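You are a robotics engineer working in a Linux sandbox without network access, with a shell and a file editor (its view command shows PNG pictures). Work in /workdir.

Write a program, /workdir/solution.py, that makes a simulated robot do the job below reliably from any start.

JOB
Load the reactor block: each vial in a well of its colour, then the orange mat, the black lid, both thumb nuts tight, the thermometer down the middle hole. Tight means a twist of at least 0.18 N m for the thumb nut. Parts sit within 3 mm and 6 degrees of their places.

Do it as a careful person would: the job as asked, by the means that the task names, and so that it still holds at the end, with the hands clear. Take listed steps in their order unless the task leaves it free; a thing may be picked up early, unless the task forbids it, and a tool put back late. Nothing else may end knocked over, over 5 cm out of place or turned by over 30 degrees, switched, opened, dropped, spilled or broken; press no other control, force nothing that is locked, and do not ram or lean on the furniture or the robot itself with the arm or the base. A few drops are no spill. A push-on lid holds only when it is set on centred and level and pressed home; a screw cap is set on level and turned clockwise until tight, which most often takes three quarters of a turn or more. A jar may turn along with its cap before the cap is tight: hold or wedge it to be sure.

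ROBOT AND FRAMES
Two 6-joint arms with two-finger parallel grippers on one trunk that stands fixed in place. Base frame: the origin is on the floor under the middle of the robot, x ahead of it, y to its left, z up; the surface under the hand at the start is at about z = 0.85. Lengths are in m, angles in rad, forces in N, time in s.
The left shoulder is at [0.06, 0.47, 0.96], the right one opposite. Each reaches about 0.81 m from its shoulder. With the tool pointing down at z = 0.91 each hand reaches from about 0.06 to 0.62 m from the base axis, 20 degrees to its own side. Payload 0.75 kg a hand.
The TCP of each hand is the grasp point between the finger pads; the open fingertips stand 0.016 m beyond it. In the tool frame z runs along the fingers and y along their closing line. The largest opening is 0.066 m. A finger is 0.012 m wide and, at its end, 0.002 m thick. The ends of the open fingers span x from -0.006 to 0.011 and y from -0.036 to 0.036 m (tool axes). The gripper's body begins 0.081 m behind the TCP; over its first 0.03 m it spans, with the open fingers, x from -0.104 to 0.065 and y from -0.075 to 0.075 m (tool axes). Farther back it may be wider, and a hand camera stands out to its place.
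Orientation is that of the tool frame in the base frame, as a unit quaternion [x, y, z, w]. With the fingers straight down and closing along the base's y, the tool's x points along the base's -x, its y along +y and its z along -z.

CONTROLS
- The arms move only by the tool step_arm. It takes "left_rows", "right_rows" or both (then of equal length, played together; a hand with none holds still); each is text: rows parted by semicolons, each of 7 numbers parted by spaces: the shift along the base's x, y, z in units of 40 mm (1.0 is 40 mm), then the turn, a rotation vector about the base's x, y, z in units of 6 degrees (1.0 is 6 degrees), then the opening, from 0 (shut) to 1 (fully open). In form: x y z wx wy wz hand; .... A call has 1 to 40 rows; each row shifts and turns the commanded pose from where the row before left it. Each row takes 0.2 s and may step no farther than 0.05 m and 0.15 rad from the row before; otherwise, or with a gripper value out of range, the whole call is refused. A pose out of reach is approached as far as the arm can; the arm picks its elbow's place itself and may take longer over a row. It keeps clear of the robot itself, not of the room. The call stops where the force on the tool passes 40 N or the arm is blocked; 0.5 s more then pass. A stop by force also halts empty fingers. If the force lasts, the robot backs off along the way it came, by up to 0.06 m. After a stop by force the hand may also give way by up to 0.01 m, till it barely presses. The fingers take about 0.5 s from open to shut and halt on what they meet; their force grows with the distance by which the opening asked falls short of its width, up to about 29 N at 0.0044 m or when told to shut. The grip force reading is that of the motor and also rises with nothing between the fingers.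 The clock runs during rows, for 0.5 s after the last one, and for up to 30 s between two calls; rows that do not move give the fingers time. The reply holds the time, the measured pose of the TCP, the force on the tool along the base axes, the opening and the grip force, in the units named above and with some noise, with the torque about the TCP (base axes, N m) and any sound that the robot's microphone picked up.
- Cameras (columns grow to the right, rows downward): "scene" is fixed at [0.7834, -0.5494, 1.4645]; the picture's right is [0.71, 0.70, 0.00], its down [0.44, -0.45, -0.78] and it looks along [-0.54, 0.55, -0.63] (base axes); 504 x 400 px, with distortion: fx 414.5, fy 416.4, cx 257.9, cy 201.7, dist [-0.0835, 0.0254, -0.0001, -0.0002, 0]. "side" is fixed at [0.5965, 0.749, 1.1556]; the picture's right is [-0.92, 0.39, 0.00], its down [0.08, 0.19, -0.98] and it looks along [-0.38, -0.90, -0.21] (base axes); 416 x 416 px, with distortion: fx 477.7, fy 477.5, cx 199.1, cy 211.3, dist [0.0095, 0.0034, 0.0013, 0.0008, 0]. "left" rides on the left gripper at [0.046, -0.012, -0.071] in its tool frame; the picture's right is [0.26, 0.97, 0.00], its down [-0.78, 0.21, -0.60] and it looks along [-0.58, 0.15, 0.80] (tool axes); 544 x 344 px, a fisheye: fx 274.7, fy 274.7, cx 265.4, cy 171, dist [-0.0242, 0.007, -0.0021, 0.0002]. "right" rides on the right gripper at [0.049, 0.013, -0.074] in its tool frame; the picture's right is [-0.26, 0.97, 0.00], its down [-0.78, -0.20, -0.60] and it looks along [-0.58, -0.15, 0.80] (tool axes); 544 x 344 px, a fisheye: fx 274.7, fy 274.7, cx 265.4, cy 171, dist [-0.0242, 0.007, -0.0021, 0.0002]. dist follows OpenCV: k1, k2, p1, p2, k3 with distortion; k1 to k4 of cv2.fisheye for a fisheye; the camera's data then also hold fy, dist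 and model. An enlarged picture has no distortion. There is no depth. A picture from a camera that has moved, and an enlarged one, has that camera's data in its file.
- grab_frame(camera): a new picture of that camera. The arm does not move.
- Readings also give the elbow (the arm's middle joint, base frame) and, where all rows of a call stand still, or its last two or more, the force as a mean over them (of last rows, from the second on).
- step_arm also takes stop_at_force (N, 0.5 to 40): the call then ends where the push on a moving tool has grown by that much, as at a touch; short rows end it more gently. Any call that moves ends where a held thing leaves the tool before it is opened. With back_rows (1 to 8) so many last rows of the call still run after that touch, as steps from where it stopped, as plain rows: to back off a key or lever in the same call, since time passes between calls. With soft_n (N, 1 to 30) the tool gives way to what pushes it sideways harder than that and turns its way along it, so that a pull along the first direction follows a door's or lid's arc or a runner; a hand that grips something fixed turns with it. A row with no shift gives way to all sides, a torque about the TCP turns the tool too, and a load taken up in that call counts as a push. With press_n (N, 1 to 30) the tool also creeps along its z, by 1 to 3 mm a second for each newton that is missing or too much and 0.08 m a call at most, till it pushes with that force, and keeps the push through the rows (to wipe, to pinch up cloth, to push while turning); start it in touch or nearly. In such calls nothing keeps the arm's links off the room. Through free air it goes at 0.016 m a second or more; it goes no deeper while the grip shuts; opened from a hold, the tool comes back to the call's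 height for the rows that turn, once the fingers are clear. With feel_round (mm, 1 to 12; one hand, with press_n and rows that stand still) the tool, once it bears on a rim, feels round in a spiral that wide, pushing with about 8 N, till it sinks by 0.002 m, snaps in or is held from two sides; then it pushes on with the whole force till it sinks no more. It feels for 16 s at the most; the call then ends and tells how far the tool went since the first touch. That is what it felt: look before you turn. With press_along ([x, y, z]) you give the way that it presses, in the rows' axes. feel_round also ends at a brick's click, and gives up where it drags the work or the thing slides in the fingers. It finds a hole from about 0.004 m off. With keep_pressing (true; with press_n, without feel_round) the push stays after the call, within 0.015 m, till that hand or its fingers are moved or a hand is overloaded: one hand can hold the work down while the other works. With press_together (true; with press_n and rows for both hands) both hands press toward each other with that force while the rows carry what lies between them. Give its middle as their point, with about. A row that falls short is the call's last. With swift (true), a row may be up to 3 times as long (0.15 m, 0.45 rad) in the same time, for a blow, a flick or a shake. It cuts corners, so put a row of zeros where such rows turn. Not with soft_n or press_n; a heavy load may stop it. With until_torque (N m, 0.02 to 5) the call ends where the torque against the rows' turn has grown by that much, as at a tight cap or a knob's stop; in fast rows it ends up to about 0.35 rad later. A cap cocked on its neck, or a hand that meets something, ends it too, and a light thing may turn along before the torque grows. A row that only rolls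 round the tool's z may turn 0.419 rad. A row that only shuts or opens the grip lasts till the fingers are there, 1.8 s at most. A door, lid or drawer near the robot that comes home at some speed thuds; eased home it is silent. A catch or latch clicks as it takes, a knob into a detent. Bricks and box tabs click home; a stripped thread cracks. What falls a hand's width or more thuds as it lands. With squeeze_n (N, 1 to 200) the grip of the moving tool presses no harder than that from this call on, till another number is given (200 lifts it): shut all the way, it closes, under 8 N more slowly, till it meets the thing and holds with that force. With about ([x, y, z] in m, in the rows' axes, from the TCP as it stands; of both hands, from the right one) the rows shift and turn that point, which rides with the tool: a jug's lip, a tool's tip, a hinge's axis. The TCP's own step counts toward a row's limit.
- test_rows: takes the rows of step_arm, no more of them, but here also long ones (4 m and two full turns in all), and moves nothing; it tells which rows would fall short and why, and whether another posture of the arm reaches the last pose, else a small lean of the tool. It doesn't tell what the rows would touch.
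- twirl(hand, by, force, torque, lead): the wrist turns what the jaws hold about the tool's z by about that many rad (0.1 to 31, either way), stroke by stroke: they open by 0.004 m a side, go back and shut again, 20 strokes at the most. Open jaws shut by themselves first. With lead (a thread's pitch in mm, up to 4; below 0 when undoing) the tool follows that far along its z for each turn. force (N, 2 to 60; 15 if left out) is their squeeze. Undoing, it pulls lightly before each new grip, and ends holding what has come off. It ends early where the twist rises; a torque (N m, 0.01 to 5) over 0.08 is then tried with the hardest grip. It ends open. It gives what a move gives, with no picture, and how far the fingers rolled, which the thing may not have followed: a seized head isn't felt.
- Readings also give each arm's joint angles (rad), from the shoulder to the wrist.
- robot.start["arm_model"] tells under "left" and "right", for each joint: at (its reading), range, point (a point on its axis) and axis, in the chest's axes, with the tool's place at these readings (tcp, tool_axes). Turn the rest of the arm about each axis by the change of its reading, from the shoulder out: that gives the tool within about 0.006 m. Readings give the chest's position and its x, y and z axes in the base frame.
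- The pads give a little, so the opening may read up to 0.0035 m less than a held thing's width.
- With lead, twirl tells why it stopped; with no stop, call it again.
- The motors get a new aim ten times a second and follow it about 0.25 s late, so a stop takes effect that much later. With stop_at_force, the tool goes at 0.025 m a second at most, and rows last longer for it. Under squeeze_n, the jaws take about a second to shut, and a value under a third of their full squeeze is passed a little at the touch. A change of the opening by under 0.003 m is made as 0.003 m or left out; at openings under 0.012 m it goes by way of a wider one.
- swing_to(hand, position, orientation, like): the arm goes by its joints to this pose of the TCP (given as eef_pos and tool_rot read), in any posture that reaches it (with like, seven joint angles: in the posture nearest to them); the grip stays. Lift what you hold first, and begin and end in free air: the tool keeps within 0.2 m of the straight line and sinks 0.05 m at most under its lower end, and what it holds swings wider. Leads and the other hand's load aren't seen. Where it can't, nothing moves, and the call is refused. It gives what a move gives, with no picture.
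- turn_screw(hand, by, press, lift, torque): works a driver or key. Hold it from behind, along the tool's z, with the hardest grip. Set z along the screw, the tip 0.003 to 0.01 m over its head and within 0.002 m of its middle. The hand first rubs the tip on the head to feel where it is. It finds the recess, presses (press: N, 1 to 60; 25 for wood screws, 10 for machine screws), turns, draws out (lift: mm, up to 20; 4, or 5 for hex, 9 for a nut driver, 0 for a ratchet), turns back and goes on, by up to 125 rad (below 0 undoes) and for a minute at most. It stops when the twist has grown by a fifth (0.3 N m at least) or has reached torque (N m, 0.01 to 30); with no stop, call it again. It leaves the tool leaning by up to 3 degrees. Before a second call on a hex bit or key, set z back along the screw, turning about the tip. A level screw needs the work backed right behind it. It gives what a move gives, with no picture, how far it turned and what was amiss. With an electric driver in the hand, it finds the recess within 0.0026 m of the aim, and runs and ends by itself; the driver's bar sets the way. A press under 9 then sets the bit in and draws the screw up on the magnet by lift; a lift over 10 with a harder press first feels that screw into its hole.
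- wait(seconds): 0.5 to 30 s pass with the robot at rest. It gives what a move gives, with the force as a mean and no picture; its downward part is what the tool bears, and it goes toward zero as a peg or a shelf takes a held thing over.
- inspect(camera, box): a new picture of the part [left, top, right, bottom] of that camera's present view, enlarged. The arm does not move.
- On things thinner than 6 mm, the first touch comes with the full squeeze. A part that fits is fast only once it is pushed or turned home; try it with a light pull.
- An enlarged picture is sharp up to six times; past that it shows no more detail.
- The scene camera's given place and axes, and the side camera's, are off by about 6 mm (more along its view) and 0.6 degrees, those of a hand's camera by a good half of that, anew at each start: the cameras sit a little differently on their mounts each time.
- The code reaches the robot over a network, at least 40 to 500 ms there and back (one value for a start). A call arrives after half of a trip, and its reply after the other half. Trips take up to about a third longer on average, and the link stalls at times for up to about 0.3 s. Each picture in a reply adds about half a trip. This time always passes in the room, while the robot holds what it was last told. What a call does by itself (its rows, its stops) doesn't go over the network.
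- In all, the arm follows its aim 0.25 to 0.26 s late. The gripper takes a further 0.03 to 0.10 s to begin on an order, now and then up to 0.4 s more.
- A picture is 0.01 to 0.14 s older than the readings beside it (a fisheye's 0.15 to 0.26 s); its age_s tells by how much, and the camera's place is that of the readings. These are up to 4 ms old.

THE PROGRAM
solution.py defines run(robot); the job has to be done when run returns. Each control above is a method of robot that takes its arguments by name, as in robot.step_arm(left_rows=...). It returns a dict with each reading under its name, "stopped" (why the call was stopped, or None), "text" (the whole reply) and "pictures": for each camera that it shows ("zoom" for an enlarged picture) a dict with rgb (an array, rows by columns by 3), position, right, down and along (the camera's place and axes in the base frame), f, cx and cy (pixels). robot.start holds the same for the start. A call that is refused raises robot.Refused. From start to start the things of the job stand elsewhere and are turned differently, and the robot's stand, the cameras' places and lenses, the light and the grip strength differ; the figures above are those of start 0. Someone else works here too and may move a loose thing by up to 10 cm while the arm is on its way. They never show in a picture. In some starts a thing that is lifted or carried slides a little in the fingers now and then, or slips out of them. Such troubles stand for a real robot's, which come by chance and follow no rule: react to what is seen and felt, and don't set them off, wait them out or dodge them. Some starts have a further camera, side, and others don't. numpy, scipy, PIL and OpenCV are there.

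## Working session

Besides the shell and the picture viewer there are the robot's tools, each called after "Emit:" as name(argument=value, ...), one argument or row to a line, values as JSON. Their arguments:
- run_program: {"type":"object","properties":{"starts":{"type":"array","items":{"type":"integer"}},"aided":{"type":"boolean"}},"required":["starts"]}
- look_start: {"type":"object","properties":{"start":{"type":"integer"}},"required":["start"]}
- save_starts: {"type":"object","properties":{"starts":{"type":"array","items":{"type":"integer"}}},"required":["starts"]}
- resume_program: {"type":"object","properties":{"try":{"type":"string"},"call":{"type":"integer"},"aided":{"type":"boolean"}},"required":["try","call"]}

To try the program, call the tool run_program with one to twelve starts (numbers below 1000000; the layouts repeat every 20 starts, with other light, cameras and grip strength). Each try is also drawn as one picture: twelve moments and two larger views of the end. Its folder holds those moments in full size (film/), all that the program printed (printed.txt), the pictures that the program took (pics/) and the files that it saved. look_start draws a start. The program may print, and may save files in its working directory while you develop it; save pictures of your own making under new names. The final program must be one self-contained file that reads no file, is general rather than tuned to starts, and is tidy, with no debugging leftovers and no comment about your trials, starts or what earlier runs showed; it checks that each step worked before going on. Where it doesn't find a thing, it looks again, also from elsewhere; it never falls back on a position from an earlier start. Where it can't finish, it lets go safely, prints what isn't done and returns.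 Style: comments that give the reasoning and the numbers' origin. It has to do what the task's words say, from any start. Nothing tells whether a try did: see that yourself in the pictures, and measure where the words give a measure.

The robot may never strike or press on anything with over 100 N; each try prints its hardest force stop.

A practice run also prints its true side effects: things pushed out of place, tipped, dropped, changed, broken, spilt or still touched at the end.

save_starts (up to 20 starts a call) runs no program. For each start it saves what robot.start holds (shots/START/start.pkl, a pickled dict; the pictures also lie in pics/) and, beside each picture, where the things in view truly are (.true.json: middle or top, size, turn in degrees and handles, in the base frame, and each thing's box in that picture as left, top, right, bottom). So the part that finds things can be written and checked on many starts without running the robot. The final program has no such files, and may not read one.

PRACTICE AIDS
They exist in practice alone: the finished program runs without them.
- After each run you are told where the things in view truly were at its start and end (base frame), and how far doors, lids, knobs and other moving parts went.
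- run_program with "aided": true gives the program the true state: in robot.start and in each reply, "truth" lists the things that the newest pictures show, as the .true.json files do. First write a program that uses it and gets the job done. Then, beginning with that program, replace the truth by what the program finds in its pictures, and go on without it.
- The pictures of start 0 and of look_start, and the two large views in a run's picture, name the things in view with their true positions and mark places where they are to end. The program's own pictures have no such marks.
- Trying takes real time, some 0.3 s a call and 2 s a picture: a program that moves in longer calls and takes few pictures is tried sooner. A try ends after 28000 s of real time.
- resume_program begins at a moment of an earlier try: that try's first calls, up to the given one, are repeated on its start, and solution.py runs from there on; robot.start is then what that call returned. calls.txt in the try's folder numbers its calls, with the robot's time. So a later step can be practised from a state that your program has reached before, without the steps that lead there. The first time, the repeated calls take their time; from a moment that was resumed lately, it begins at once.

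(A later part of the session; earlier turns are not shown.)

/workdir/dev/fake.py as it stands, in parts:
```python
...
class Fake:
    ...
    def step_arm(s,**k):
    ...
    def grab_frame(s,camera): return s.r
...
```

```bash
cd /workdir; cat src/p4_things.py src/p6_plan.py
```

```text
# ---------------------------------------------------------------- the things
# All sizes were measured in enlarged pictures. A loose thing's origin is the middle of its
# underside, with z up as it is to sit on the block.

COLOURS = ("red", "yellow", "green", "blue", "purple")
BLOCK_TOP, RACK_TOP = 0.8843, 0.868
STUD_TOP = 0.933
# Heights of the undersides on the block: each part lies on the one before it.
WELL_FLOOR, MAT_SEAT, LID_SEAT, NUT_SEAT = 0.858, 0.903, 0.908, 0.918


def prism(T, half_length, half_width, top, radius=0.0):
    """An obstacle: a rounded rectangle about T's origin that stands up to the height `top`."""
    return [T[0, 3], T[1, 3], np.arctan2(T[1, 0], T[0, 0]), half_length, half_width, radius, top]


def gap(points, prisms):
    """How far each point is from the nearest prism. Heights are surer than places, and count double."""
    x, y, heading, half_length, half_width, radius, top = np.transpose(prisms)
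    d = ((points[..., :2] @ [1, 1j])[..., None] - x - 1j * y) * np.exp(-1j * heading)
    a, b = abs(d.real) - half_length, abs(d.imag) - half_width
    aside = np.hypot(a.clip(0), b.clip(0)) + np.maximum(a, b).clip(None, 0) - radius
    return np.maximum(aside, 2 * (points[..., 2:] - top)).min(-1)


def box_outline(eye, half_length, half_width, height, feature):
    """The silhouette of a box seen from above: its lower edges where the eye sees a side, else the upper."""
    edges = []
    for out, along, half, span in ((X, Y, half_length, half_width), (Y, X, half_width, half_length)):
        for sign in (-1, 1):
            middle = sign * half * out + (0 if sign * eye @ out > half else height) * Z
            edges.append(segment(middle - span * along, middle + span * along, sign * out, int(span / (3 * MM))))
    return np.vstack(edges), feature


class Block(Grid):
    pitch, height, lengthwise = 30 * MM, BLOCK_TOP, Y
    radius, inside, feature = 12.6 * MM, 9.4 * MM, staticmethod(vividness)  # the coloured rings
    faintest = 0.05  # they are thin, and pale in bright light
    studs = np.array([[-89 * MM, 0, 0], [89 * MM, 0, 0]])
    colours = None

    def outline(self, eye):
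        if self.colours is None:
            return super().outline(eye)
        return [(circle(self.radius, 0, mark[:2]), tint(colour)) for mark, colour in zip(self.marks, self.colours)]

    def read_colours(self, pictures):
        """Notes the colour of each well's ring."""
        rings = carry(self.pose, [circle(11 * MM, 0, mark[:2])[:, :3] for mark in self.marks])
        votes = sum(np.array([(tint(c)(p.sample(p.project(rings))) * p.shows(rings)).sum(1) for c in COLOURS]) for p in pictures)
        self.colours = [COLOURS[k] for k in votes.argmax(0)]

    def prisms(self):
        return [prism(self.pose, 104 * MM, 29 * MM, BLOCK_TOP),
                *(prism(self.pose @ pose(stud), 0, 0, STUD_TOP, 4 * MM) for stud in self.studs)]


class Rack(Grid):
    pitch, height, lengthwise = 42 * MM, RACK_TOP, X
    radius, inside, feature = 7.55 * MM, 0, staticmethod(darkness)  # the holes
    faintest = 0.14
    tube = np.array([84 * MM, 63 * MM, 0])  # holds the thermometer; two short pegs stand in line with it

    def prisms(self):
        return [prism(self.pose @ pose(21.5 * MM * Y), 104 * MM, 61.5 * MM, RACK_TOP),
                prism(self.pose @ pose(self.tube), 0, 0, 0.925, 6 * MM),
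                *(prism(self.pose @ pose(self.tube * [k, 1, 0]), 0, 0, RACK_TOP + 10 * MM, 3 * MM) for k in (-1, 0))]


class Round:
    """A thing made of cylinders (radius, from, to), pinched across its axis at `grip_height`."""
    spins = turns(Z, np.arange(0, 360, 15) * DEG)
    doubt = np.array([3 * MM, 3 * MM, 1.5 * MM, 2 * DEG, 2 * DEG, 0.01 * DEG])
    leads = np.zeros((1, 3))  # what has to meet a hole or a stud
    pose = None

    def __init__(self):
        self.hull = np.vstack([circle(r, z, count=12)[:, :3] for r, *ends in self.solids for z in ends])
        self.width = 2 * max(r for r, _, _ in self.solids)
        self.opening = self.width + 11 * MM
        self.grasps = np.array([tool_pose(self.grip_height * Z, 0, lean * DEG) @ pose(-PAD) for lean in range(-170, 181, 10)])
        self.awkward = np.zeros(len(self.grasps))

    def prisms(self):
        axis = self.pose[:3, 2]
        lying, out = norm(axis[:2]), []
        for r, low, high in self.solids:
            T = pose(carry(self.pose, (low + high) / 2 * Z), np.arctan2(axis[1], axis[0]) * Z)
            half = (high - low) / 2
            out.append(prism(T, half * lying, r * lying, T[2, 3] + half * abs(axis[2]) + r * lying, r * abs(axis[2])))
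        return out


def body(thing, above=0.0):
    """Points round the part of a thing that stands over this height."""
    return np.maximum(carry(thing.pose, thing.hull), [-9, -9, above])


def axis_pose(at, axis):
    """The pose of a round thing with its z along `axis` and its y level."""
    axis = unit(np.asarray(axis, float))
    heading = np.arctan2(axis[1], axis[0])
    return pose(at, heading * Z) @ pose(turn=np.arccos(axis[2]) * Y)


class Vial(Round):
    solids = [(7.5 * MM, 0, 45 * MM)]
    grip_height, rise, squeeze = 37 * MM, 40 * MM, 20
    label = (7.7 * MM, 13.5 * MM, 41.5 * MM)

    def __init__(self, colour):
        super().__init__()
        self.colour, self.name = colour, colour + " vial"

    def outline(self, eye):
        r, low, high = self.label
        curves = flanks(eye, r, low + MM, high - MM), near_arc(eye, r, low, -1), near_arc(eye, r, high, 1)
        return [(np.vstack(curves), tint(self.colour))]


class Nut(Round):
    name = "thumb nut"
    solids = [(7.7 * MM, 0, 5 * MM), (13.4 * MM, 5 * MM, 16 * MM)]
    grip_height, rise, squeeze = 9 * MM, 30 * MM, 30

    def outline(self, eye):
        rim, collar, low, high = 13.05 * MM, 7.7 * MM, 4.8 * MM, 16 * MM
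        steep = abs(unit(eye - 8 * MM * Z)[2])
        curves = [(flanks(eye, rim, low, high, int(2 + 10 * (1 - steep**2))), None)]
        if eye[2] > high:
            curves += [(circle(rim, high, count=36), None), (near_arc(eye, rim, low, -1), None)]
        elif eye[2] < 0:
            curves += [(circle(rim, low, count=36), None), (near_arc(eye, rim, high, 1), None), (circle(collar), None)]
        else:
            curves += [(np.vstack([near_arc(eye, rim, low, -1), near_arc(eye, rim, high, 1), near_arc(eye, collar, 0, -1)]), None)]
        if steep > 0.4:
            curves.append((circle(3.3 * MM, high * (eye[2] > 0), count=16), darkness))
        return curves


class Thermometer(Round):
    name = "thermometer"
    solids = [(2 * MM, 0, 55 * MM), (13.5 * MM, 55 * MM, 69 * MM)]
    grip_height, rise, squeeze = 61 * MM, 64 * MM, 30

    def outline(self, eye):
        head = np.vstack([flanks(eye, 13.5 * MM, 57 * MM, 66 * MM, 6), near_arc(eye, 13.5 * MM, 55.5 * MM, -1)])
        dial = circle(12.15 * MM, 69 * MM, count=36) if eye[2] > 80 * MM else near_arc(eye, 12.15 * MM, 69 * MM, -1)
        return [(head, None), (dial, lightness)]


class Plate:
    """The mat or the lid: a hole for each stud and one in the middle. It is pinched across its
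    width, at or near the middle, with the tips `bite` over its underside."""
    spins = turns(Z, [0, np.pi])
    width, opening, rise = 58 * MM, FULL_OPENING, 42 * MM
    doubt = np.array([3 * MM, 3 * MM, MM, 0.5 * DEG, 0.5 * DEG, 2 * DEG])
    leads = Block.studs
    pose = None

    def __init__(self, name, thickness, feature, bites, squeeze):
        self.name, self.thickness, self.feature, self.squeeze = name, thickness, feature, squeeze
        self.hull = np.array(list(itertools.product((-104 * MM, 0, 104 * MM), (-29 * MM, 29 * MM), (0, thickness))))
        choices = list(itertools.product(bites, (0, 15, 30), range(0, 51, 5)))
        self.grasps = np.array([tool_pose([-back * MM, 0, bite + 2 * MM], 0, lean * DEG) @ pose(-PAD) for bite, back, lean in choices])
        self.awkward = np.array([(bite != bites[0]) + back / 20 for bite, back, _ in choices])

    def outline(self, eye):
        holes = np.vstack([circle(3.45 * MM, self.thickness, (x * MM, 0), 12) for x in (-89, 89)])
        return [box_outline(eye, 104 * MM, 29 * MM, self.thickness, self.feature), (holes, darkness)]

    def prisms(self):
        return [prism(self.pose, 104 * MM, 29 * MM, carry(self.pose, self.hull)[:, 2].max())]


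# ---------------------------------------------------------------- choosing grasps

def hand_costs(arm, thing, at, grasps, obstacles, clutter):
    """For each grasp of a thing that rests at pose `at`: what it costs this arm, and the tool's
    pose. Leaning costs, and so does nearness to obstacles and joint limits; 1 is a little awkward."""
    tools = at @ thing.spins @ grasps[:, None]
    lean, roll = np.arccos(np.clip(-tools[..., 2, 2], -1, 1)), abs(tools[..., 2, 1])
    room = np.minimum(arm.room(tools), arm.room(shifted(tools, thing.rise * Z)))
    cost = (lean / (25 * DEG)) ** 2 + 3 * (1 - room / 0.4).clip(0) ** 2 + (roll / 0.1) ** 2
    cost[(room < 0.01) | (lean > 56 * DEG) | (roll > 0.3)] = np.inf
    points = hand_points(thing.opening)
    near = [p for p in obstacles if gap(at[:3, 3] * [1, 1, 0], [p]) < 0.2]
    for index in map(tuple, np.argwhere(np.isfinite(cost))):
        hand = carry(tools[index], points)
        clear = gap(hand[hand[:, 2] < max(SAFE_HEIGHT, hand[:, 2].min() + MM)], near).min()
        cost[index] += np.inf if clear < MM else (3 * MM / clear) ** 2 + (1 - gap(hand, clutter).min() / 0.01).clip(0)
    best = np.arange(len(tools)), cost.argmin(1)
    return cost[best], tools[best]


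class Bench:
    """What is known of the bench, and the ways to carry a thing across it."""

    def __init__(self, arms):
        self.arms = arms
        self.block, self.rack = Block(), Rack()
        self.vials = [Vial(colour) for colour in COLOURS * 2]
        self.mat = Plate("orange mat", 5 * MM, tint("orange"), (-2 * MM, 1.2 * MM), 20)
        self.lid = Plate("black lid", 10 * MM, darkness, (3 * MM,), 30)
        self.nuts, self.thermometer = [Nut(), Nut()], Thermometer()
        self.things = [*self.vials, self.mat, self.lid, *self.nuts, self.thermometer]
        self.supports = []  # the low bars that the mat and lid lay on
        self.placed = set()

    def obstacles(self, but):
        things = [p for thing in self.things if thing is not but and thing.pose is not None for p in thing.prisms()]
        return [prism(np.eye(4), 9, 9, BENCH), *self.block.prisms(), *self.rack.prisms(), *self.supports, *things]

    def clutter(self):
        """Other lab ware stands behind the rack: racks of tubes, and a tall pipette stand on the left."""
        return [prism(self.rack.pose @ pose([0.67, 0, 0]), 0.5, 1, 0.985), prism(self.rack.pose @ pose([0.66, 0.6, 0]), 0.5, 0.5, 2)]

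    def costs(self, arm, thing, at, grasps):
        return hand_costs(arm, thing, at, grasps, self.obstacles(thing), self.clutter())

    def rests(self, thing):
        """Poses in which a round thing can be set down for a new grip: on free patches of the
        bench or of the rack's top, upright; a nut that is upside down also goes on its side."""
        on_bench = np.mgrid[-130:131:10, -400:201:10, 0:1].reshape(3, -1).T * MM + (BENCH - RACK_TOP) * Z
        on_rack = MM * np.array([[x, y, 0] for x in (-63, -21, 21, 63) for y in (0, 45)])
        poses = []
        for spots in carry(self.rack.pose, on_rack), carry(self.rack.pose, on_bench):
            clear = gap(spots, [p for p in self.obstacles(thing) if p[-1] > spots[0, 2] + MM])
            while clear.max() > thing.width / 2 + 12 * MM:
                spot = spots[np.argmax(clear.clip(0, 0.04) - 0.01 * norm(spots - self.block.pose[:3, 3]))]
                poses.append(pose(spot))
                clear[norm(spots - spot) < 0.04] = 0
        if thing.pose[2, 2] < -0.5:
            sides = turns(Z, np.arange(0, 360, 90) * DEG) @ axis_pose([-thing.grip_height, 0, thing.width / 2], X)
            poses = [T @ side for T in poses if T[2, 3] < BENCH + MM for side in sides] + poses
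        return poses

    def route(self, thing, goals, care):
        """The first leg of the easiest way to any of the goals: an arm, its pose for the pick and
        where it takes the thing. `care` weighs how awkward the hand is at the goal."""
        places, tables = [thing.pose, *goals], []
        for more in ([], self.rests(thing) if isinstance(thing, (Vial, Nut)) else []):
            places += more
            tables += [[self.costs(arm, thing, at, thing.grasps) for arm in self.arms] for at in places[len(tables):]]
            cost = np.array([[c + thing.awkward / 2 for c, _ in table] for table in tables])
            cost[1:len(goals) + 1] *= care
            legs = cost[:, None] + cost + 4  # each grip is a risk of its own
            leg = legs.min((2, 3))
            leg[:, 0] = np.inf
            left = np.array([0 if 0 < k <= len(goals) else np.inf for k in range(len(places))])
            for _ in range(4):
                left = np.minimum(left, (leg + left).min(1))
            if left[0] < 9:  # no way by a second grip could be much better
                break
        if np.isinf(left[0]):
            raise Trouble(f"no hand can take the {thing.name} there")
        to = np.argmin(leg[0] + left)
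        a, grasp = np.unravel_index(legs[0, to].argmin(), cost.shape[1:])
        note("route", thing.name, self.arms[a].side, "to", "goal" if to <= len(goals) else places[to][:3, 3].round(3), "cost", round(left[0], 1), cost[0, a, grasp].round(1), cost[to, a, grasp].round(1), "lean", [round(np.degrees(np.arccos(min(1, -tables[k][a][1][grasp][2, 2])))) for k in (0, to)])  # DEV
        return self.arms[a], tables[0][a][1][grasp], places[to]
```

```bash
cd /workdir; cat src/p7_handle.py src/p8_job.py; cat dev/e7.py dev/tail.py dev/lib.py dev/build.sh
```

```text
# ---------------------------------------------------------------- picking up and setting down

FIRST_LOOK = (6 * MM, 3 * MM, 1.5 * MM, 0.7 * MM)  # how far off edges are sought, round by round


class Hands(Bench):
    """Moves things. Each move is aimed by a fresh picture, as they may shift or slide in the fingers."""
    working = None

    def use(self, arm):
        """Only one arm is over the bench at a time; the other waits beside its shoulder."""
        for other in self.arms:
            if other is not arm and self.working is not arm:
                other.swing(tool_pose([0.22, 0.52 * np.sign(other.shoulder[1]), 1.08], 0))
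        self.working = arm

    def check(self, arm, thing, doubt=None, below=0.0):
        """Looks closely where a thing should be, and notes where it is."""
        picture = arm.look(body(thing))
        nearer = [body(vial, below) for vial in self.vials if vial.pose is not None and
                  norm(vial.pose[:2, 3] - picture.eye[:2]) < norm(thing.pose[:2, 3] - picture.eye[:2]) - 5 * MM]
        picture = picture.without(*(nearer if isinstance(thing, (Vial, Nut)) else []), below=below)
        T, support = fit(thing.outline, thing.pose, [picture], thing.doubt if doubt is None else doubt, FIRST_LOOK)
        note("check", thing.name, round(support, 2), change(thing.pose, T))  # DEV
        if support < 0.45:
            raise Trouble(f"the {thing.name} isn't where it was")
        thing.pose = T

    def measure_load(self, arm):
        """Notes how the load sits in the fingers."""
        thing = arm.load
        picture = arm.look(carry(arm.tool @ arm.held, thing.hull))
        doubt = np.r_[[2 * MM] * 3, 3 * DEG, 3 * DEG, thing.doubt[5]]
        T, support = fit(thing.outline, picture.tool @ arm.held, [picture], doubt, FIRST_LOOK)
        note("load", thing.name, round(support, 2), change(arm.held, inverse(picture.tool) @ T), "pad", (carry(inverse(T) @ picture.tool, PAD) * 1e3).round(1))  # DEV
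        if support < 0.45:
            raise Trouble(f"the {thing.name} has shifted in the fingers")
        thing.pose, arm.held = T, inverse(picture.tool) @ T

    def pick(self, arm, thing, T):
        self.use(arm)
        grasp = inverse(thing.pose) @ T
        arm.opening = thing.opening
        arm.swing(shifted(T, thing.rise * Z))
        self.check(arm, thing)
        T = thing.pose @ grasp
        pads, height = PAD + [[0, 20 * MM, 0], [0, -20 * MM, 0]], carry(T, PAD)[2]
        arm.take_aim(T, pads, 16 * MM, MM)
        if abs(arm.sink(pads, height)) > 1.2 * MM and arm.sink(pads, height) > 3 * MM:
            raise Trouble(f"the fingers met something beside the {thing.name}")
        arm.grip(0, squeeze_n=thing.squeeze)
        note("grip", thing.name, arm.read("gripper_width"), arm.read("grip_force"), change(T, arm.tool))  # DEV
        if abs(arm.read("gripper_width") + 1.5 * MM - thing.width) > 3.5 * MM:  # the pads give up to 3.5 mm
            raise Trouble(f"the fingers missed the {thing.name}")
        arm.load, arm.held = thing, inverse(arm.tool) @ thing.pose
        arm.line(shifted(arm.tool, thing.rise * Z), 12 * MM)
        self.measure_load(arm)

    def turned_to_hand(self, arm, goal):
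        """The goal, turned about its z so that the hand, as it holds the thing, is best placed."""
        cost, tools = self.costs(arm, arm.load, goal, inverse(arm.held)[None])
        if np.isinf(cost[0]):
            raise Trouble(f"the {arm.load.name} can't be set there with this grip")
        return tools[0] @ arm.held

    def release(self, arm):
        thing = arm.load
        thing.pose, arm.load = arm.tool @ arm.held, None
        arm.grip(thing.opening)
        arm.line(shifted(arm.tool, 30 * MM * Z), 10 * MM)

    def set_down(self, arm, rest):
        """Stands the load on a flat place. The last 2 mm of the way are more than is there, to make sure of the touch."""
        thing, rest = arm.load, self.turned_to_hand(arm, rest)
        arm.swing(shifted(rest, 20 * MM * Z) @ inverse(arm.held))
        self.measure_load(arm)
        middle = arm.held[None, :3, 3]
        arm.take_aim(rest @ inverse(arm.held), middle, 8 * MM, 2 * MM)
        lag = arm.sink(middle, rest[2, 3] - 2 * MM)
        note("set down", round(lag * 1e3, 1), change(rest, arm.tool @ arm.held))  # DEV
        self.release(arm)
        thing.pose = rest
        self.check(arm, thing)

    def fetch(self, thing, goals, care=1):
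        """Gets a thing into a hand that can take it to one of the goals, setting it down
        in between if need be. Gives that arm and the goal's index."""
        for _ in range(5):
            arm, T, to = self.route(thing, goals, care)
            self.pick(arm, thing, T)
            for index, goal in enumerate(goals):
                if to is goal:
                    return arm, index
            self.set_down(arm, to)
        raise Trouble(f"the {thing.name} doesn't get any nearer")

    def thread(self, arm, goal, way, sight, depth=8 * MM):
        """Brings the load to `goal`, given in the block's axes, where the last `way` metres lead into
        a hole or over a stud. `sight` measures the load and gives the block's pose. If it lands on
        the rim, it is lifted and aimed anew. Gives the goal in the base's axes."""
        for attempt in range(6):
            seat = sight() @ goal
            T, leads = seat @ inverse(arm.held), carry(arm.held, arm.load.leads)
            rim = shifted(T, way * Z)
            arm.take_aim(rim, leads, 6 * MM, 0.5 * MM)
            short = arm.sink(leads, seat[2, 3] + way - depth)
            note("rim", attempt, round(short * 1e3, 1), change(shifted(seat, (way - depth) * Z), arm.tool @ arm.held))  # DEV
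            if short < depth / 2 and arm.slide_down(T, leads):
                return seat
            arm.line(shifted(rim, 10 * MM * Z), 6 * MM)
        raise Trouble(f"the {arm.load.name} doesn't go in")


# ---------------------------------------------------------------- the job

class Job(Hands):
    def survey(self):
        """Takes the pictures that calibrate the arms and show the whole bench."""
        grids, pictures = (self.block, self.rack), []
        for k, arm in enumerate(self.arms):
            self.use(arm)
            for other, shift, heading, lean, roll, distance in SURVEY:
                grid, mirror = grids[(k + other) % 2], 1 - 2 * k
                middle = [0.42, 0.13 if grid is self.rack else -0.13, grid.height] if grid.pose is None else grid.pose[:3, 3]
                T = view_pose(arm, np.add(middle, [*shift, 0]), mirror * heading * DEG, lean * DEG, mirror * roll * DEG, distance)
                if T is not None:
                    arm.swing(T)
                    pictures.append(arm.look())
                for grid in grids:
                    if grid.pose is None:
                        grid.search(pictures[-1:])
        if not calibrate(self.arms, grids, pictures):
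            raise Trouble("the pictures don't agree on the block and the rack")
        self.block.read_colours(pictures)
        return pictures

    def on_block(self, x, y, height):
        return self.block.pose @ pose([x, y, height - BLOCK_TOP])

    def sight_block(self, arm, near=None):
        """Measures the load and the block from one pose of the arm, so that its errors drop out."""
        self.measure_load(arm)
        rings = carry(self.block.pose, self.block.marks)
        picture = arm.look(rings if near is None else rings[np.argsort(norm(rings - near))[:6]])
        picture = picture.without(body(arm.load), *(body(thing, BLOCK_TOP) for thing in self.placed))
        T, support = fit(self.block.outline, self.block.pose, [picture], [3 * MM] * 3 + [0.5 * DEG] * 2 + [DEG], FIRST_LOOK)
        note("block", round(support, 2), change(self.block.pose, T))  # DEV
        if support < 0.5:
            raise Trouble("the block isn't where it was")
        return T

    def confirm(self, arm, thing, seat, below=0.0):
        """Checks that a thing that was let go sits in its place. The hole or the studs leave it
        little play sideways, so a picture tells its height well."""
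        thing.pose = seat
        self.check(arm, thing, [MM, MM, 4 * MM, 1.5 * DEG, 1.5 * DEG, thing.doubt[5]], below)
        if norm(thing.pose[:3, 3] - seat[:3, 3]) > 3 * MM or thing.pose[2, 2] < np.cos(5 * DEG):
            raise Trouble(f"the {thing.name} doesn't sit in its place")
        self.placed.add(thing)

    def load_vial(self, vial):
        wells = [k for k, colour in enumerate(self.block.colours) if colour == vial.colour and k not in self.filled]
        goals = [self.on_block(*self.block.marks[k, :2], WELL_FLOOR) for k in wells]
        arm, index = self.fetch(vial, goals, 3)
        goal, way = self.turned_to_hand(arm, goals[index]), BLOCK_TOP - WELL_FLOOR
        arm.swing(shifted(goal, (way + 22 * MM) * Z) @ inverse(arm.held))
        seat = self.thread(arm, inverse(self.block.pose) @ goal, way, lambda: self.sight_block(arm, goal[:3, 3]))
        self.release(arm)
        self.confirm(arm, vial, seat, BLOCK_TOP + MM)
        self.filled.add(wells[index])

    def load_plate(self, plate, height):
        arm, _ = self.fetch(plate, [self.on_block(0, 0, height)], 2)
        goal, way = self.turned_to_hand(arm, self.on_block(0, 0, height)), STUD_TOP - height

        def sight():  # the plate hides what is under it, so the block is seen from 9 cm aside
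            over = shifted(goal, (SAFE_HEIGHT + 5 * MM - height) * Z) @ inverse(arm.held)
            arm.swing(max((shifted(over, side * 90 * MM * goal[:3, 1]) for side in (-1, 1)), key=arm.room))
            T = self.sight_block(arm)
            arm.swing(shifted(goal, (way + 16 * MM) * Z) @ inverse(arm.held))
            return T

        seat = self.thread(arm, inverse(self.block.pose) @ goal, way, sight)
        self.release(arm)
        self.confirm(arm, plate, seat)
def from_truth(job,robot):
    TT={}
    for n,k,r in robot.log:
        for t in r.get('truth') or []: TT[(t['name'],round(t['centre'][0],2),round(t['centre'][1],2))]=t
    TT=list(TT.values()); D={t['name']:np.array(t['centre']) for t in TT}
    W=level_pose(np.array([D['reactor block'],D['thermometer']-[.084,.063,0]]),np.array([job.block.pose[:2,3],job.rack.pose[:2,3]]),0)
    free=list(job.things)
    for t in TT:
        nm=t['name']; c=np.array(t['centre']); yaw=t['yaw']*DEG
        for th in free:
            if th.name==nm or (nm,th.name) in(('seal mat','orange mat'),('reactor lid','black lid')):
                h=t['size'][2]
                T=pose(c,yaw*Z) if isinstance(th,Plate) else axis_pose(c,pose(turn=yaw*Z)[:3,:3]@pose(turn=t['tilt']*DEG*Y)[:3,2])
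                th.pose=W@T@pose([0,0,-h/2]); th.pose[2,3]+=.0005*(round(h*1000)%2); free.remove(th); break
def run(robot):
    job=Job([Arm(robot,'right'),Arm(robot,'left')]); job.filled=set()
    job.survey(); from_truth(job,robot); checkpoint(job,'survey')
    for v in sorted(job.vials,key=lambda v:v.pose[1,3]):
        job.load_vial(v); checkpoint(job,'v%d'%len(job.placed))
    job.load_plate(job.mat,MAT_SEAT); checkpoint(job,'mat')
    job.load_plate(job.lid,LID_SEAT); checkpoint(job,'lid')
    print('done')


# ======== dev harness (not part of the final program) ========
import pickle as _pickle, time as _time, traceback as _tb, sys as _sys, types as _types, io as _io
_SPY=[None]
def note(*a):
    s=_SPY[0]
    with open('notes.txt','a') as f: print('%d %d'%(s.base+len(s.log)-1,s.now),*a,file=f)
def change(A,B):
    return ' '.join('%.1f'%v for v in (B[:3,3]-A[:3,3])*1e3)+' / '+' '.join('%.1f'%v for v in turn_between(A,B)/DEG)
class Spy:
    def __init__(s, robot):
        s._r = robot; s.Refused = robot.Refused; s.start = robot.start; s.log = [('start', {}, s._strip(robot.start))]; s.base=0; s.now=0
    def _strip(s, r):
        r = dict(r); r['pictures'] = {k: {a: b for a, b in p.items() if a != 'rgb'} for k, p in r.get('pictures', {}).items()}; return r
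    def __getattr__(s, name):
        f = getattr(s._r, name)
        def call(**k):
            t = _time.time(); r = f(**k); e = s._strip(r); e['real'] = _time.time() - t; s.log.append((name, k, e)); s.now=r.get('time',s.now); return r
        return call
    def save(s): _pickle.dump(s.log, open('log.pkl', 'wb'))
def state_of(job):
    arms=[{k:(job.things.index(v) if k=='load' and v else v) for k,v in vars(a).items() if k not in('robot',)} for a in job.arms]
    for a in arms: a['reply']=_SPY[0]._strip(a['reply'])
    return dict(arms=arms,poses=[t.pose for t in job.things],block=job.block.pose,colours=job.block.colours,rack=job.rack.pose,supports=job.supports,
        placed=[job.things.index(t) for t in job.placed],filled=job.filled,working=job.arms.index(job.working),call=_SPY[0].base+len(_SPY[0].log)-1,extra=getattr(job,'extra',None))
def checkpoint(job,name):
    st=state_of(job); _pickle.dump(st,open('cp_%s.pkl'%name,'wb')); note('CHECKPOINT',name)
def restore(robot,st):
    arms=[Arm.__new__(Arm) for _ in range(2)]; job=Job(arms)
    for a,d in zip(arms,st['arms']):
        vars(a).update(d); a.robot=robot
        if a.load is not None: a.load=job.things[a.load]
    for t,T in zip(job.things,st['poses']): t.pose=T
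    job.block.pose,job.block.colours,job.rack.pose,job.supports,job.filled=st['block'],st['colours'],st['rack'],st['supports'],st['filled']
    job.placed={job.things[k] for k in st['placed']}; job.working=arms[st['working']]; job.extra=st['extra']
    if _SPY[0]: _SPY[0].base=st['call']
    return job
_run = run
def run(robot):
    spy = _SPY[0] = Spy(robot)
    try: _run(spy)
    except Exception: note(_tb.format_exc()); print(_tb.format_exc()[-300:])
    finally: spy.save()
import sys,os,pickle,glob,types,time
sys.path[:0]=['/workdir','/workdir/dev']
import numpy as np,cv2
from mont import mont
from truth import truth
np.set_printoptions(precision=2,suppress=True,linewidth=200)
def load(extra=()):
    S=types.ModuleType('solution'); sys.modules['solution']=S
    for f in sorted(glob.glob('/workdir/src/p*.py'))+list(extra): exec(compile(open(f).read(),f,'exec'),S.__dict__)
    S.note=lambda *a:print(*a); S.change=lambda A,B:" ".join("%.1f"%v for v in (B[:3,3]-A[:3,3])*1e3)+" / "+" ".join("%.1f"%v for v in S.turn_between(A,B)/S.DEG)
    return S
def log(run):
    d='/workdir/runs/'+run; L=pickle.load(open(d+'/log.pkl','rb'))
    F=iter(sorted((f for f in glob.glob(d+'/pics/*.png') if '/000_' not in f),key=lambda f:int(os.path.basename(f).split('_')[0])))
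    for i,(n,k,r) in enumerate(L):
        for c,p in r['pictures'].items():
            f='%s/pics/000_%s.png'%(d,c) if i==0 else next(F,'')
            p['file']=f
            if os.path.exists(f): p['rgb']=cv2.imread(f)[...,::-1].copy()
    return L
def pictures(S,run):
    L=log(run); rob=types.SimpleNamespace(start=L[0][2]); arms={h:S.Arm(rob,h) for h in('left','right')}; out=[]
    for i,(n,k,r) in enumerate(L):
        if 'left_eef_pos' in r:
            for a in arms.values(): a.reply=r
        for c,p in r['pictures'].items():
            h=k.get('camera',c)
            if h in arms: P=S.Picture(arms[h],p); P.i=i; out.append(P)
    return arms,out
def bgr(P): return np.ascontiguousarray(np.clip(P if isinstance(P,np.ndarray) else P.rgb,0,255).astype(np.uint8)[...,::-1])
def dots(im,uv,col=(255,0,255),s=1,r=1):
    for u in np.reshape(uv,(-1,2)):
        if np.all(np.abs(u)<5000): cv2.circle(im,tuple(int(v) for v in np.round(((u+.5)*s-.5)*8)),int(r*8),col,-1,cv2.LINE_AA,3)
    return im
def calibrated(S,run):
    arms,P=pictures(S,run); C=pickle.load(open('/workdir/runs/%s/cal.pkl'%run,'rb'))
    arms['right'].errors,arms['left'].errors=C['err']; P=[p for p in P if p.i>0]
    for p in P: p.locate()
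    return arms,P,C
def to_cal(S,C):
    T={t['name']:np.array(t['centre']) for t in C['truth']}
    return S.level_pose(np.array([T['reactor block'],T['thermometer']-[.084,.063,0]]),np.array([C['G'][0][:2,3],C['G'][1][:2,3]]),0)
def commands(S,L,h):
    """per step_arm call of arm h: (index, commanded joint path, read joints, reply)"""
    a=S.Arm(types.SimpleNamespace(start=L[0][2]),h); T=S.tool_pose(L[0][2][h+'_eef_pos'],0); out=[]
    for i,(n,k,r) in enumerate(L):
        if h+'_rows' in k:
            path=[]
            for row in k[h+'_rows'].split(';'):
                v=np.array(row.split(),float); p=T[:3,3]+v[:3]*.04; T=S.pose(turn=v[3:6]*6*S.DEG)@T; T[:3,3]=p; path.append(a.solve(T))
            a.reply=r; out.append((i,np.array(path),a.solve(a.read_pose()),r))
    return out
def restored(S,run,cp):
    """pictures of a run with the calibration of its checkpoint"""
    st=pickle.load(open('/workdir/runs/%s/cp_%s.pkl'%(run,cp),'rb')); arms,P=pictures(S,run)
    arms['right'].errors,arms['left'].errors=[a['errors'] for a in st['arms']]; P=[p for p in P if p.i>0]
    for p in P: p.locate()
    return st,{p.i:p for p in P}
def drawn(S,p,*items):
    im=bgr(p)
    for (outline,T),col in zip(items,[(255,0,255),(0,255,0),(255,255,0),(0,255,255)]):
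        for c,f in outline(S.carry(S.inverse(T),p.eye)):
            if len(c): dots(im,p.project(S.carry(T,c[:,:3])),col,1,1.2)
    return im
#!/bin/sh
# usage: build.sh [extra dev files]; "final" = no harness
cd /workdir
if [ "$1" = final ]; then cat src/p*.py | grep -v '# DEV$' > solution.py; else cat src/p*.py "$@" dev/tail.py > solution.py; fi
python3 -c "import ast;ast.parse(open('/workdir/solution.py').read())"
```

```bash
cd /workdir; ls runs | tail -20; for s in 46 58 63 40; do echo == $s; grep -v Traceback runs/014_start$s/notes.txt | grep -E '^[0-9]+ [0-9]+ ' | grep -v ' aim ' | head -40; done; ls runs/014_start46; sed -n 1,5p runs/014_start46/calls.txt | cut -c1-200
```

```text
010_start26
010_start32
010_start33
010_start34
010_start37
010_start38
010_start39
011_start40
011_start46
011_start57
012_start43
012_start48
012_start60
013_start43
013_start48
013_start60
014_start40
014_start46
014_start58
014_start63
== 46
69 92 cal [[8, 6], [5, 7]] [0.32 0.37 0.55] 0.22
69 92 CHECKPOINT survey
69 92 route red vial left to goal cost 5.0 0.2 0.7 lean [10, 10]
73 112 check red vial 1.0 0.1 -0.6 1.0 / 0.2 -0.4 -0.0
79 123 grip red vial 0.0143 18.8 0.0 0.3 0.3 / 0.1 0.4 -0.1
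82 126 load red vial 0.97 -0.9 0.7 -0.4 / -0.4 0.1 0.1 pad [-1.   0.6 36.7]
89 135 load red vial 0.97 0.1 0.0 -0.3 / -0.0 -0.2 0.0 pad [-0.8  0.5 36.4]
92 136 block 0.99 -1.5 0.1 2.5 / -0.1 -0.5 0.2
95 141 rim 0 7.7 -0.6 -0.3 7.7 / 0.0 0.2 0.4
98 143 load red vial 0.97 -0.1 -0.0 0.4 / 0.1 0.1 -0.0 pad [-1.   0.6 36.7]
100 144 block 0.99 -1.5 0.3 2.5 / -0.2 -0.4 0.2
109 159 rim 1 6.0 1.7 -0.8 6.0 / 0.0 -0.3 -0.4
113 163 load red vial 1.0 -0.1 0.0 0.0 / -0.0 -0.1 0.0 pad [-1.1  0.6 36.7]
115 163 block 1.0 -1.6 0.3 2.5 / -0.1 -0.5 0.2
121 173 rim 2 7.3 0.2 -0.2 7.3 / -0.0 0.0 0.0
124 175 load red vial 0.97 -0.1 -0.1 0.3 / 0.0 0.1 -0.0 pad [-1.2  0.7 37. ]
126 176 block 0.99 -1.4 -0.0 2.7 / -0.1 -0.5 0.3
133 187 rim 3 6.6 -0.6 0.1 6.6 / 0.1 0.2 -0.0
137 191 load red vial 0.97 0.1 -0.2 0.2 / 0.5 0.4 -0.1 pad [-1.4  0.8 37.2]
140 192 block 0.97 -1.7 0.2 2.6 / -0.1 -0.5 0.2
146 202 rim 4 6.4 0.7 0.1 6.4 / 0.1 -0.1 -0.3
150 205 load red vial 1.0 0.1 0.1 -0.4 / -0.2 -0.2 0.0 pad [-1.2  0.7 36.8]
152 206 block 1.0 -1.6 0.4 2.6 / -0.1 -0.5 0.2
157 213 rim 5 6.9 -0.2 -0.3 9.2 / -0.2 0.1 -0.1
== 58
80 134 cal [[10, 8], [6, 9]] [0.39 0.39 0.45] 0.19
80 134 CHECKPOINT survey
80 134 route red vial right to goal cost 6.8 0.7 2.1 lean [20, 20]
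85 162 check red vial 1.0 1.3 0.4 0.1 / 0.4 0.1 0.0
== 63
70 97 cal [[9, 6], [5, 8]] [0.24 0.27 0.33] 0.14
70 97 CHECKPOINT survey
70 97 route purple vial right to goal cost 4.2 0.1 0.1 lean [0, 0]
75 125 check purple vial 0.9 -0.4 -0.8 -1.6 / -0.6 -0.1 0.0
82 135 grip purple vial 0.0143 18.5 1.2 2.0 3.2 / 0.5 -0.0 0.0
85 138 load purple vial 0.97 -0.8 1.4 -1.1 / 0.2 0.6 0.0 pad [-0.6  2.9 39.1]
90 148 load purple vial 1.0 -0.4 0.3 0.8 / -0.4 0.1 0.0 pad [-0.7  3.3 39.9]
92 149 block 0.99 -0.3 0.2 0.6 / 0.0 -0.0 0.1
98 159 rim 0 3.3 -0.1 0.6 3.2 / -0.5 0.3 0.0
99 160   slide 1 -1.4 -0.4 0.6 -1.4 / 0.0 0.0 0.2
101 163   slide 2 2.6 -0.6 0.3 2.7 / 0.1 -0.1 0.2
103 166   slide 3 1.0 -0.5 0.3 1.0 / 0.0 -0.1 -0.2
108 171 check purple vial 0.46 -1.6 -2.5 10.2 / 1.2 0.4 0.0
== 40
67 94 cal [[9, 7], [6, 7]] [0.3  0.3  0.37] 0.18
67 94 CHECKPOINT survey
67 94 route purple vial right to goal cost 4.2 0.1 0.1 lean [0, 0]
72 122 check purple vial 0.8 0.2 -0.3 -1.7 / -0.7 0.3 0.0
76 129 grip purple vial 0.0143 17.0 -0.5 0.1 0.5 / 0.2 0.1 -0.0
79 132 load purple vial 0.97 -0.0 -1.4 -0.5 / 1.1 0.5 0.0 pad [ 0.2  0.5 37.1]
84 142 load purple vial 1.0 0.1 0.3 -0.2 / -0.4 0.1 0.0 pad [ 0.1  0.5 36.9]
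86 143 block 0.96 -0.4 0.5 0.6 / -0.0 -0.3 0.1
92 154 rim 0 -1.0 0.1 -0.4 -1.0 / -0.6 0.2 0.1
93 156   slide 1 0.3 0.4 -0.3 0.3 / 0.1 -0.1 0.0
94 157   slide 2 0.3 -0.2 -0.6 0.4 / 0.2 -0.2 -0.2
99 162 check purple vial 0.57 -3.2 0.7 7.2 / 0.6 0.6 0.0
calls.txt
cp_survey.pkl
film
film.png
log.pkl
notes.txt
pics
printed.txt
solution.py
1 3.4 s step_arm
2 5.8 s step_arm
3 6.5 s step_arm
4 6.6 s grab_frame
5 9.6 s step_arm
```

```bash
cd /workdir; cat > solution.py <<'EOF'
import numpy as np
def run(robot):
    def show(r): print(round(r['time'],1), np.round(np.array(r['left_eef_pos'])*1e3,1), r['left_tool_rot'], r['left_wrist_force'], r['left_gripper_width'], r['stopped'])
    show(robot.start)
    z="0 0 0 0 0 0 0"
    r = robot.step_arm(left_rows=z+";"+z, press_n=6, feel_round=4, press_along=[0,0,-1])
    show(r); print(r['text'][:900])
    for k in range(2):
        r = robot.step_arm(left_rows=z+";"+z); show(r)
    robot.grab_frame(camera='left')
EOF
sed -n 90,97p runs/014_start46/calls.txt
```

```text
90 136.1 s step_arm
91 136.9 s step_arm
92 136.9 s inspect
93 138.5 s step_arm
94 140.5 s step_arm
95 141.3 s step_arm
96 142.9 s step_arm
97 143.6 s step_arm
```

Emit:
resume_program(
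  try="014_start46",
  call=95,
)

```text
start 46: the program ran to its end; ended at 157 s after 4 calls; force stops 0; side effects: rx vial red1 is still touched; picture: runs/015_start46/film.png
truly, at the start (base frame, m): reactor block middle [0.366, -0.036, 0.891], turned -87.0 degrees; red vial middle [0.465, 0.091, 0.872], turned -174.0 degrees; yellow vial middle [0.297, 0.31, 0.872], turned -36.0 degrees; green vial middle [0.388, 0.109, 0.872], turned 31.0 degrees; blue vial middle [0.342, 0.113, 0.872], turned -160.0 degrees; purple vial middle [0.423, 0.12, 0.872], turned 77.0 degrees; blue vial middle [0.463, 0.301, 0.872], turned 2.0 degrees; purple vial middle [0.247, 0.297, 0.872], turned 72.0 degrees; red vial middle [0.253, 0.167, 0.872], turned 50.0 degrees; yellow vial middle [0.249, 0.213, 0.872], turned 82.0 degrees; green vial middle [0.408, 0.323, 0.872], turned 31.0 degrees; seal mat middle [0.486, -0.043, 0.862], turned -74.0 degrees; reactor lid middle [0.26, -0.017, 0.865], turned -91.0 degrees; thermometer middle [0.469, 0.247, 0.904], turned -90.0 degrees; thumb nut middle [0.264, 0.117, 0.858], turned 21.0 degrees; thumb nut middle [0.352, 0.312, 0.858], turned 144.0 degrees
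truly, at the end (base frame, m): reactor block middle [0.366, -0.036, 0.891], turned -87.0 degrees; red vial middle [0.347, 0.02, 0.906], turned 120.0 degrees; yellow vial middle [0.297, 0.31, 0.872], turned -36.0 degrees; green vial middle [0.388, 0.109, 0.872], turned 31.0 degrees; blue vial middle [0.342, 0.113, 0.872], turned -160.0 degrees; purple vial middle [0.423, 0.12, 0.872], turned 77.0 degrees; blue vial middle [0.463, 0.301, 0.872], turned 2.0 degrees; purple vial middle [0.247, 0.297, 0.872], turned 72.0 degrees; red vial middle [0.253, 0.167, 0.872], turned 50.0 degrees; yellow vial middle [0.249, 0.213, 0.872], turned 82.0 degrees; green vial middle [0.408, 0.323, 0.872], turned 31.0 degrees; seal mat middle [0.486, -0.043, 0.862], turned -74.0 degrees; reactor lid middle [0.26, -0.017, 0.865], turned -91.0 degrees; thermometer middle [0.469, 0.247, 0.904], turned -90.0 degrees; thumb nut middle [0.264, 0.117, 0.858], turned 21.0 degrees; thumb nut middle [0.352, 0.312, 0.858], turned 144.0 degrees
141.3 [347.4  25.4 933.3] [0.861, 0.504, -0.061, 0.026] [5.9, -5.8, -1.4] 0.0143 None
154.5 [347.4  22.  927.1] [0.86, 0.505, -0.058, 0.049] [7.5, -11.0, 4.9] 0.014 stopped in row 2 (left hand): it sank and bears again, or is held from two sides; the commanded pose is now the measured one
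time: 154.5
left_eef_pos: [0.3474, 0.022, 0.9271]
left_tool_rot: [0.86, 0.505, -0.058, 0.049]
left_wrist_force: [7.5, -11.0, 4.9]
left_mean force: [2.26, -1.96, 8.96]
left_ft_torque: [0.32, 0.22, -0.08]
left_gripper_width: 0.014
left_grip_force: 18.0
left_joint angles: [0.953, 0.6, 0.0, 1.136, 0.127, 1.319, -1.154]
left_elbow: [0.1859, 0.292, 1.174]
right_eef_pos: [0.2165, -0.5215, 1.0775]
right_tool_rot: [-0.002, 1.0, -0.003, 0.009]
right_wrist_force: [0.1, -0.4, -0.1]
right_mean force: [-0.09, -0.23, -0.04]
right_ft_torque: [0.0, 0.04, 0.01]
right_gripper_width: 0.066
right_grip_force: 0.1
right_joint angles: [-0.316, -0.656, 0.0, 2.082, -0.002, 1.698, -0.321]
right_elbow: [-0.0689, -0.428, 1.2341]
left joints allow a turn about the tool's z of: [1.92, -4.189]
the left tool went since the first touch: [-0.0002, -0.002, -0.0058]
chest position: [-0.0001, 0.0, 0.9599]
chest axes: [[1.0, 
155.5 [347.4  21.9 927.1] [0.86, 0.505, -0.058, 0.049] [6.1, -8.2, 3.4] 0.014 None
156.4 [347.4  22.  927.1] [0.86, 0.505, -0.058, 0.049] [5.0, -7.2, 2.8] 0.014 None
```

```bash
cd /workdir; ls runs/015_start46 runs/015_start46/pics runs/015_start46/film; cat runs/015_start46/printed.txt | tail -12 | cut -c1-300
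```

```text
runs/015_start46:
calls.txt
film
film.png
pics
printed.txt
solution.py

runs/015_start46/film:
00_0s.png
01_14s.png
02_25s.png
03_39s.png
04_51s.png
05_64s.png
06_69s.png
07_85s.png
08_111s.png
09_125s.png
10_141s.png
11_157s.png

runs/015_start46/pics:
120_left.json
120_left.png
right_mean force: [-0.09, -0.23, -0.04]
right_ft_torque: [0.0, 0.04, 0.01]
right_gripper_width: 0.066
right_grip_force: 0.1
right_joint angles: [-0.316, -0.656, 0.0, 2.082, -0.002, 1.698, -0.321]
right_elbow: [-0.0689, -0.428, 1.2341]
left joints allow a turn about the tool's z of: [1.92, -4.189]
the left tool went since the first touch: [-0.0002, -0.002, -0.0058]
chest position: [-0.0001, 0.0, 0.9599]
chest axes: [[1.0, 
155.5 [347.4  21.9 927.1] [0.86, 0.505, -0.058, 0.049] [6.1, -8.2, 3.4] 0.014 None
156.4 [347.4  22.  927.1] [0.86, 0.505, -0.058, 0.049] [5.0, -7.2, 2.8] 0.014 None
```

View /workdir/runs/015_start46/film.png

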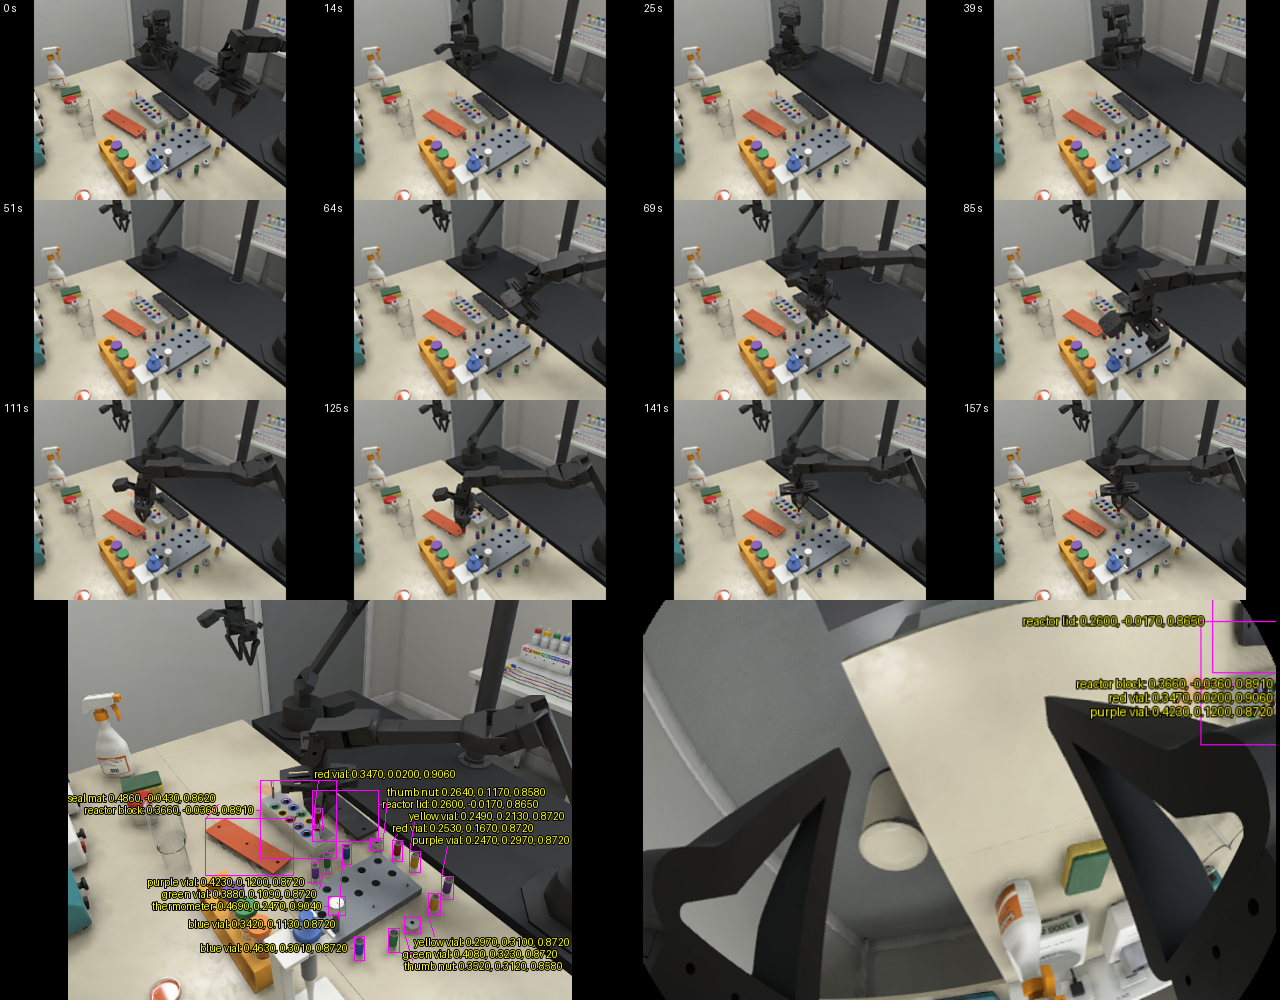

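```bash
cd /workdir; python3 -c "
import cv2
im=cv2.imread('runs/015_start46/pics/120_left.png'); c=im[90:260,180:350]; cv2.imwrite('v/a.png',cv2.resize(c,None,fx=5,fy=5,interpolation=cv2.INTER_CUBIC))"
```

```text
(no output)
```

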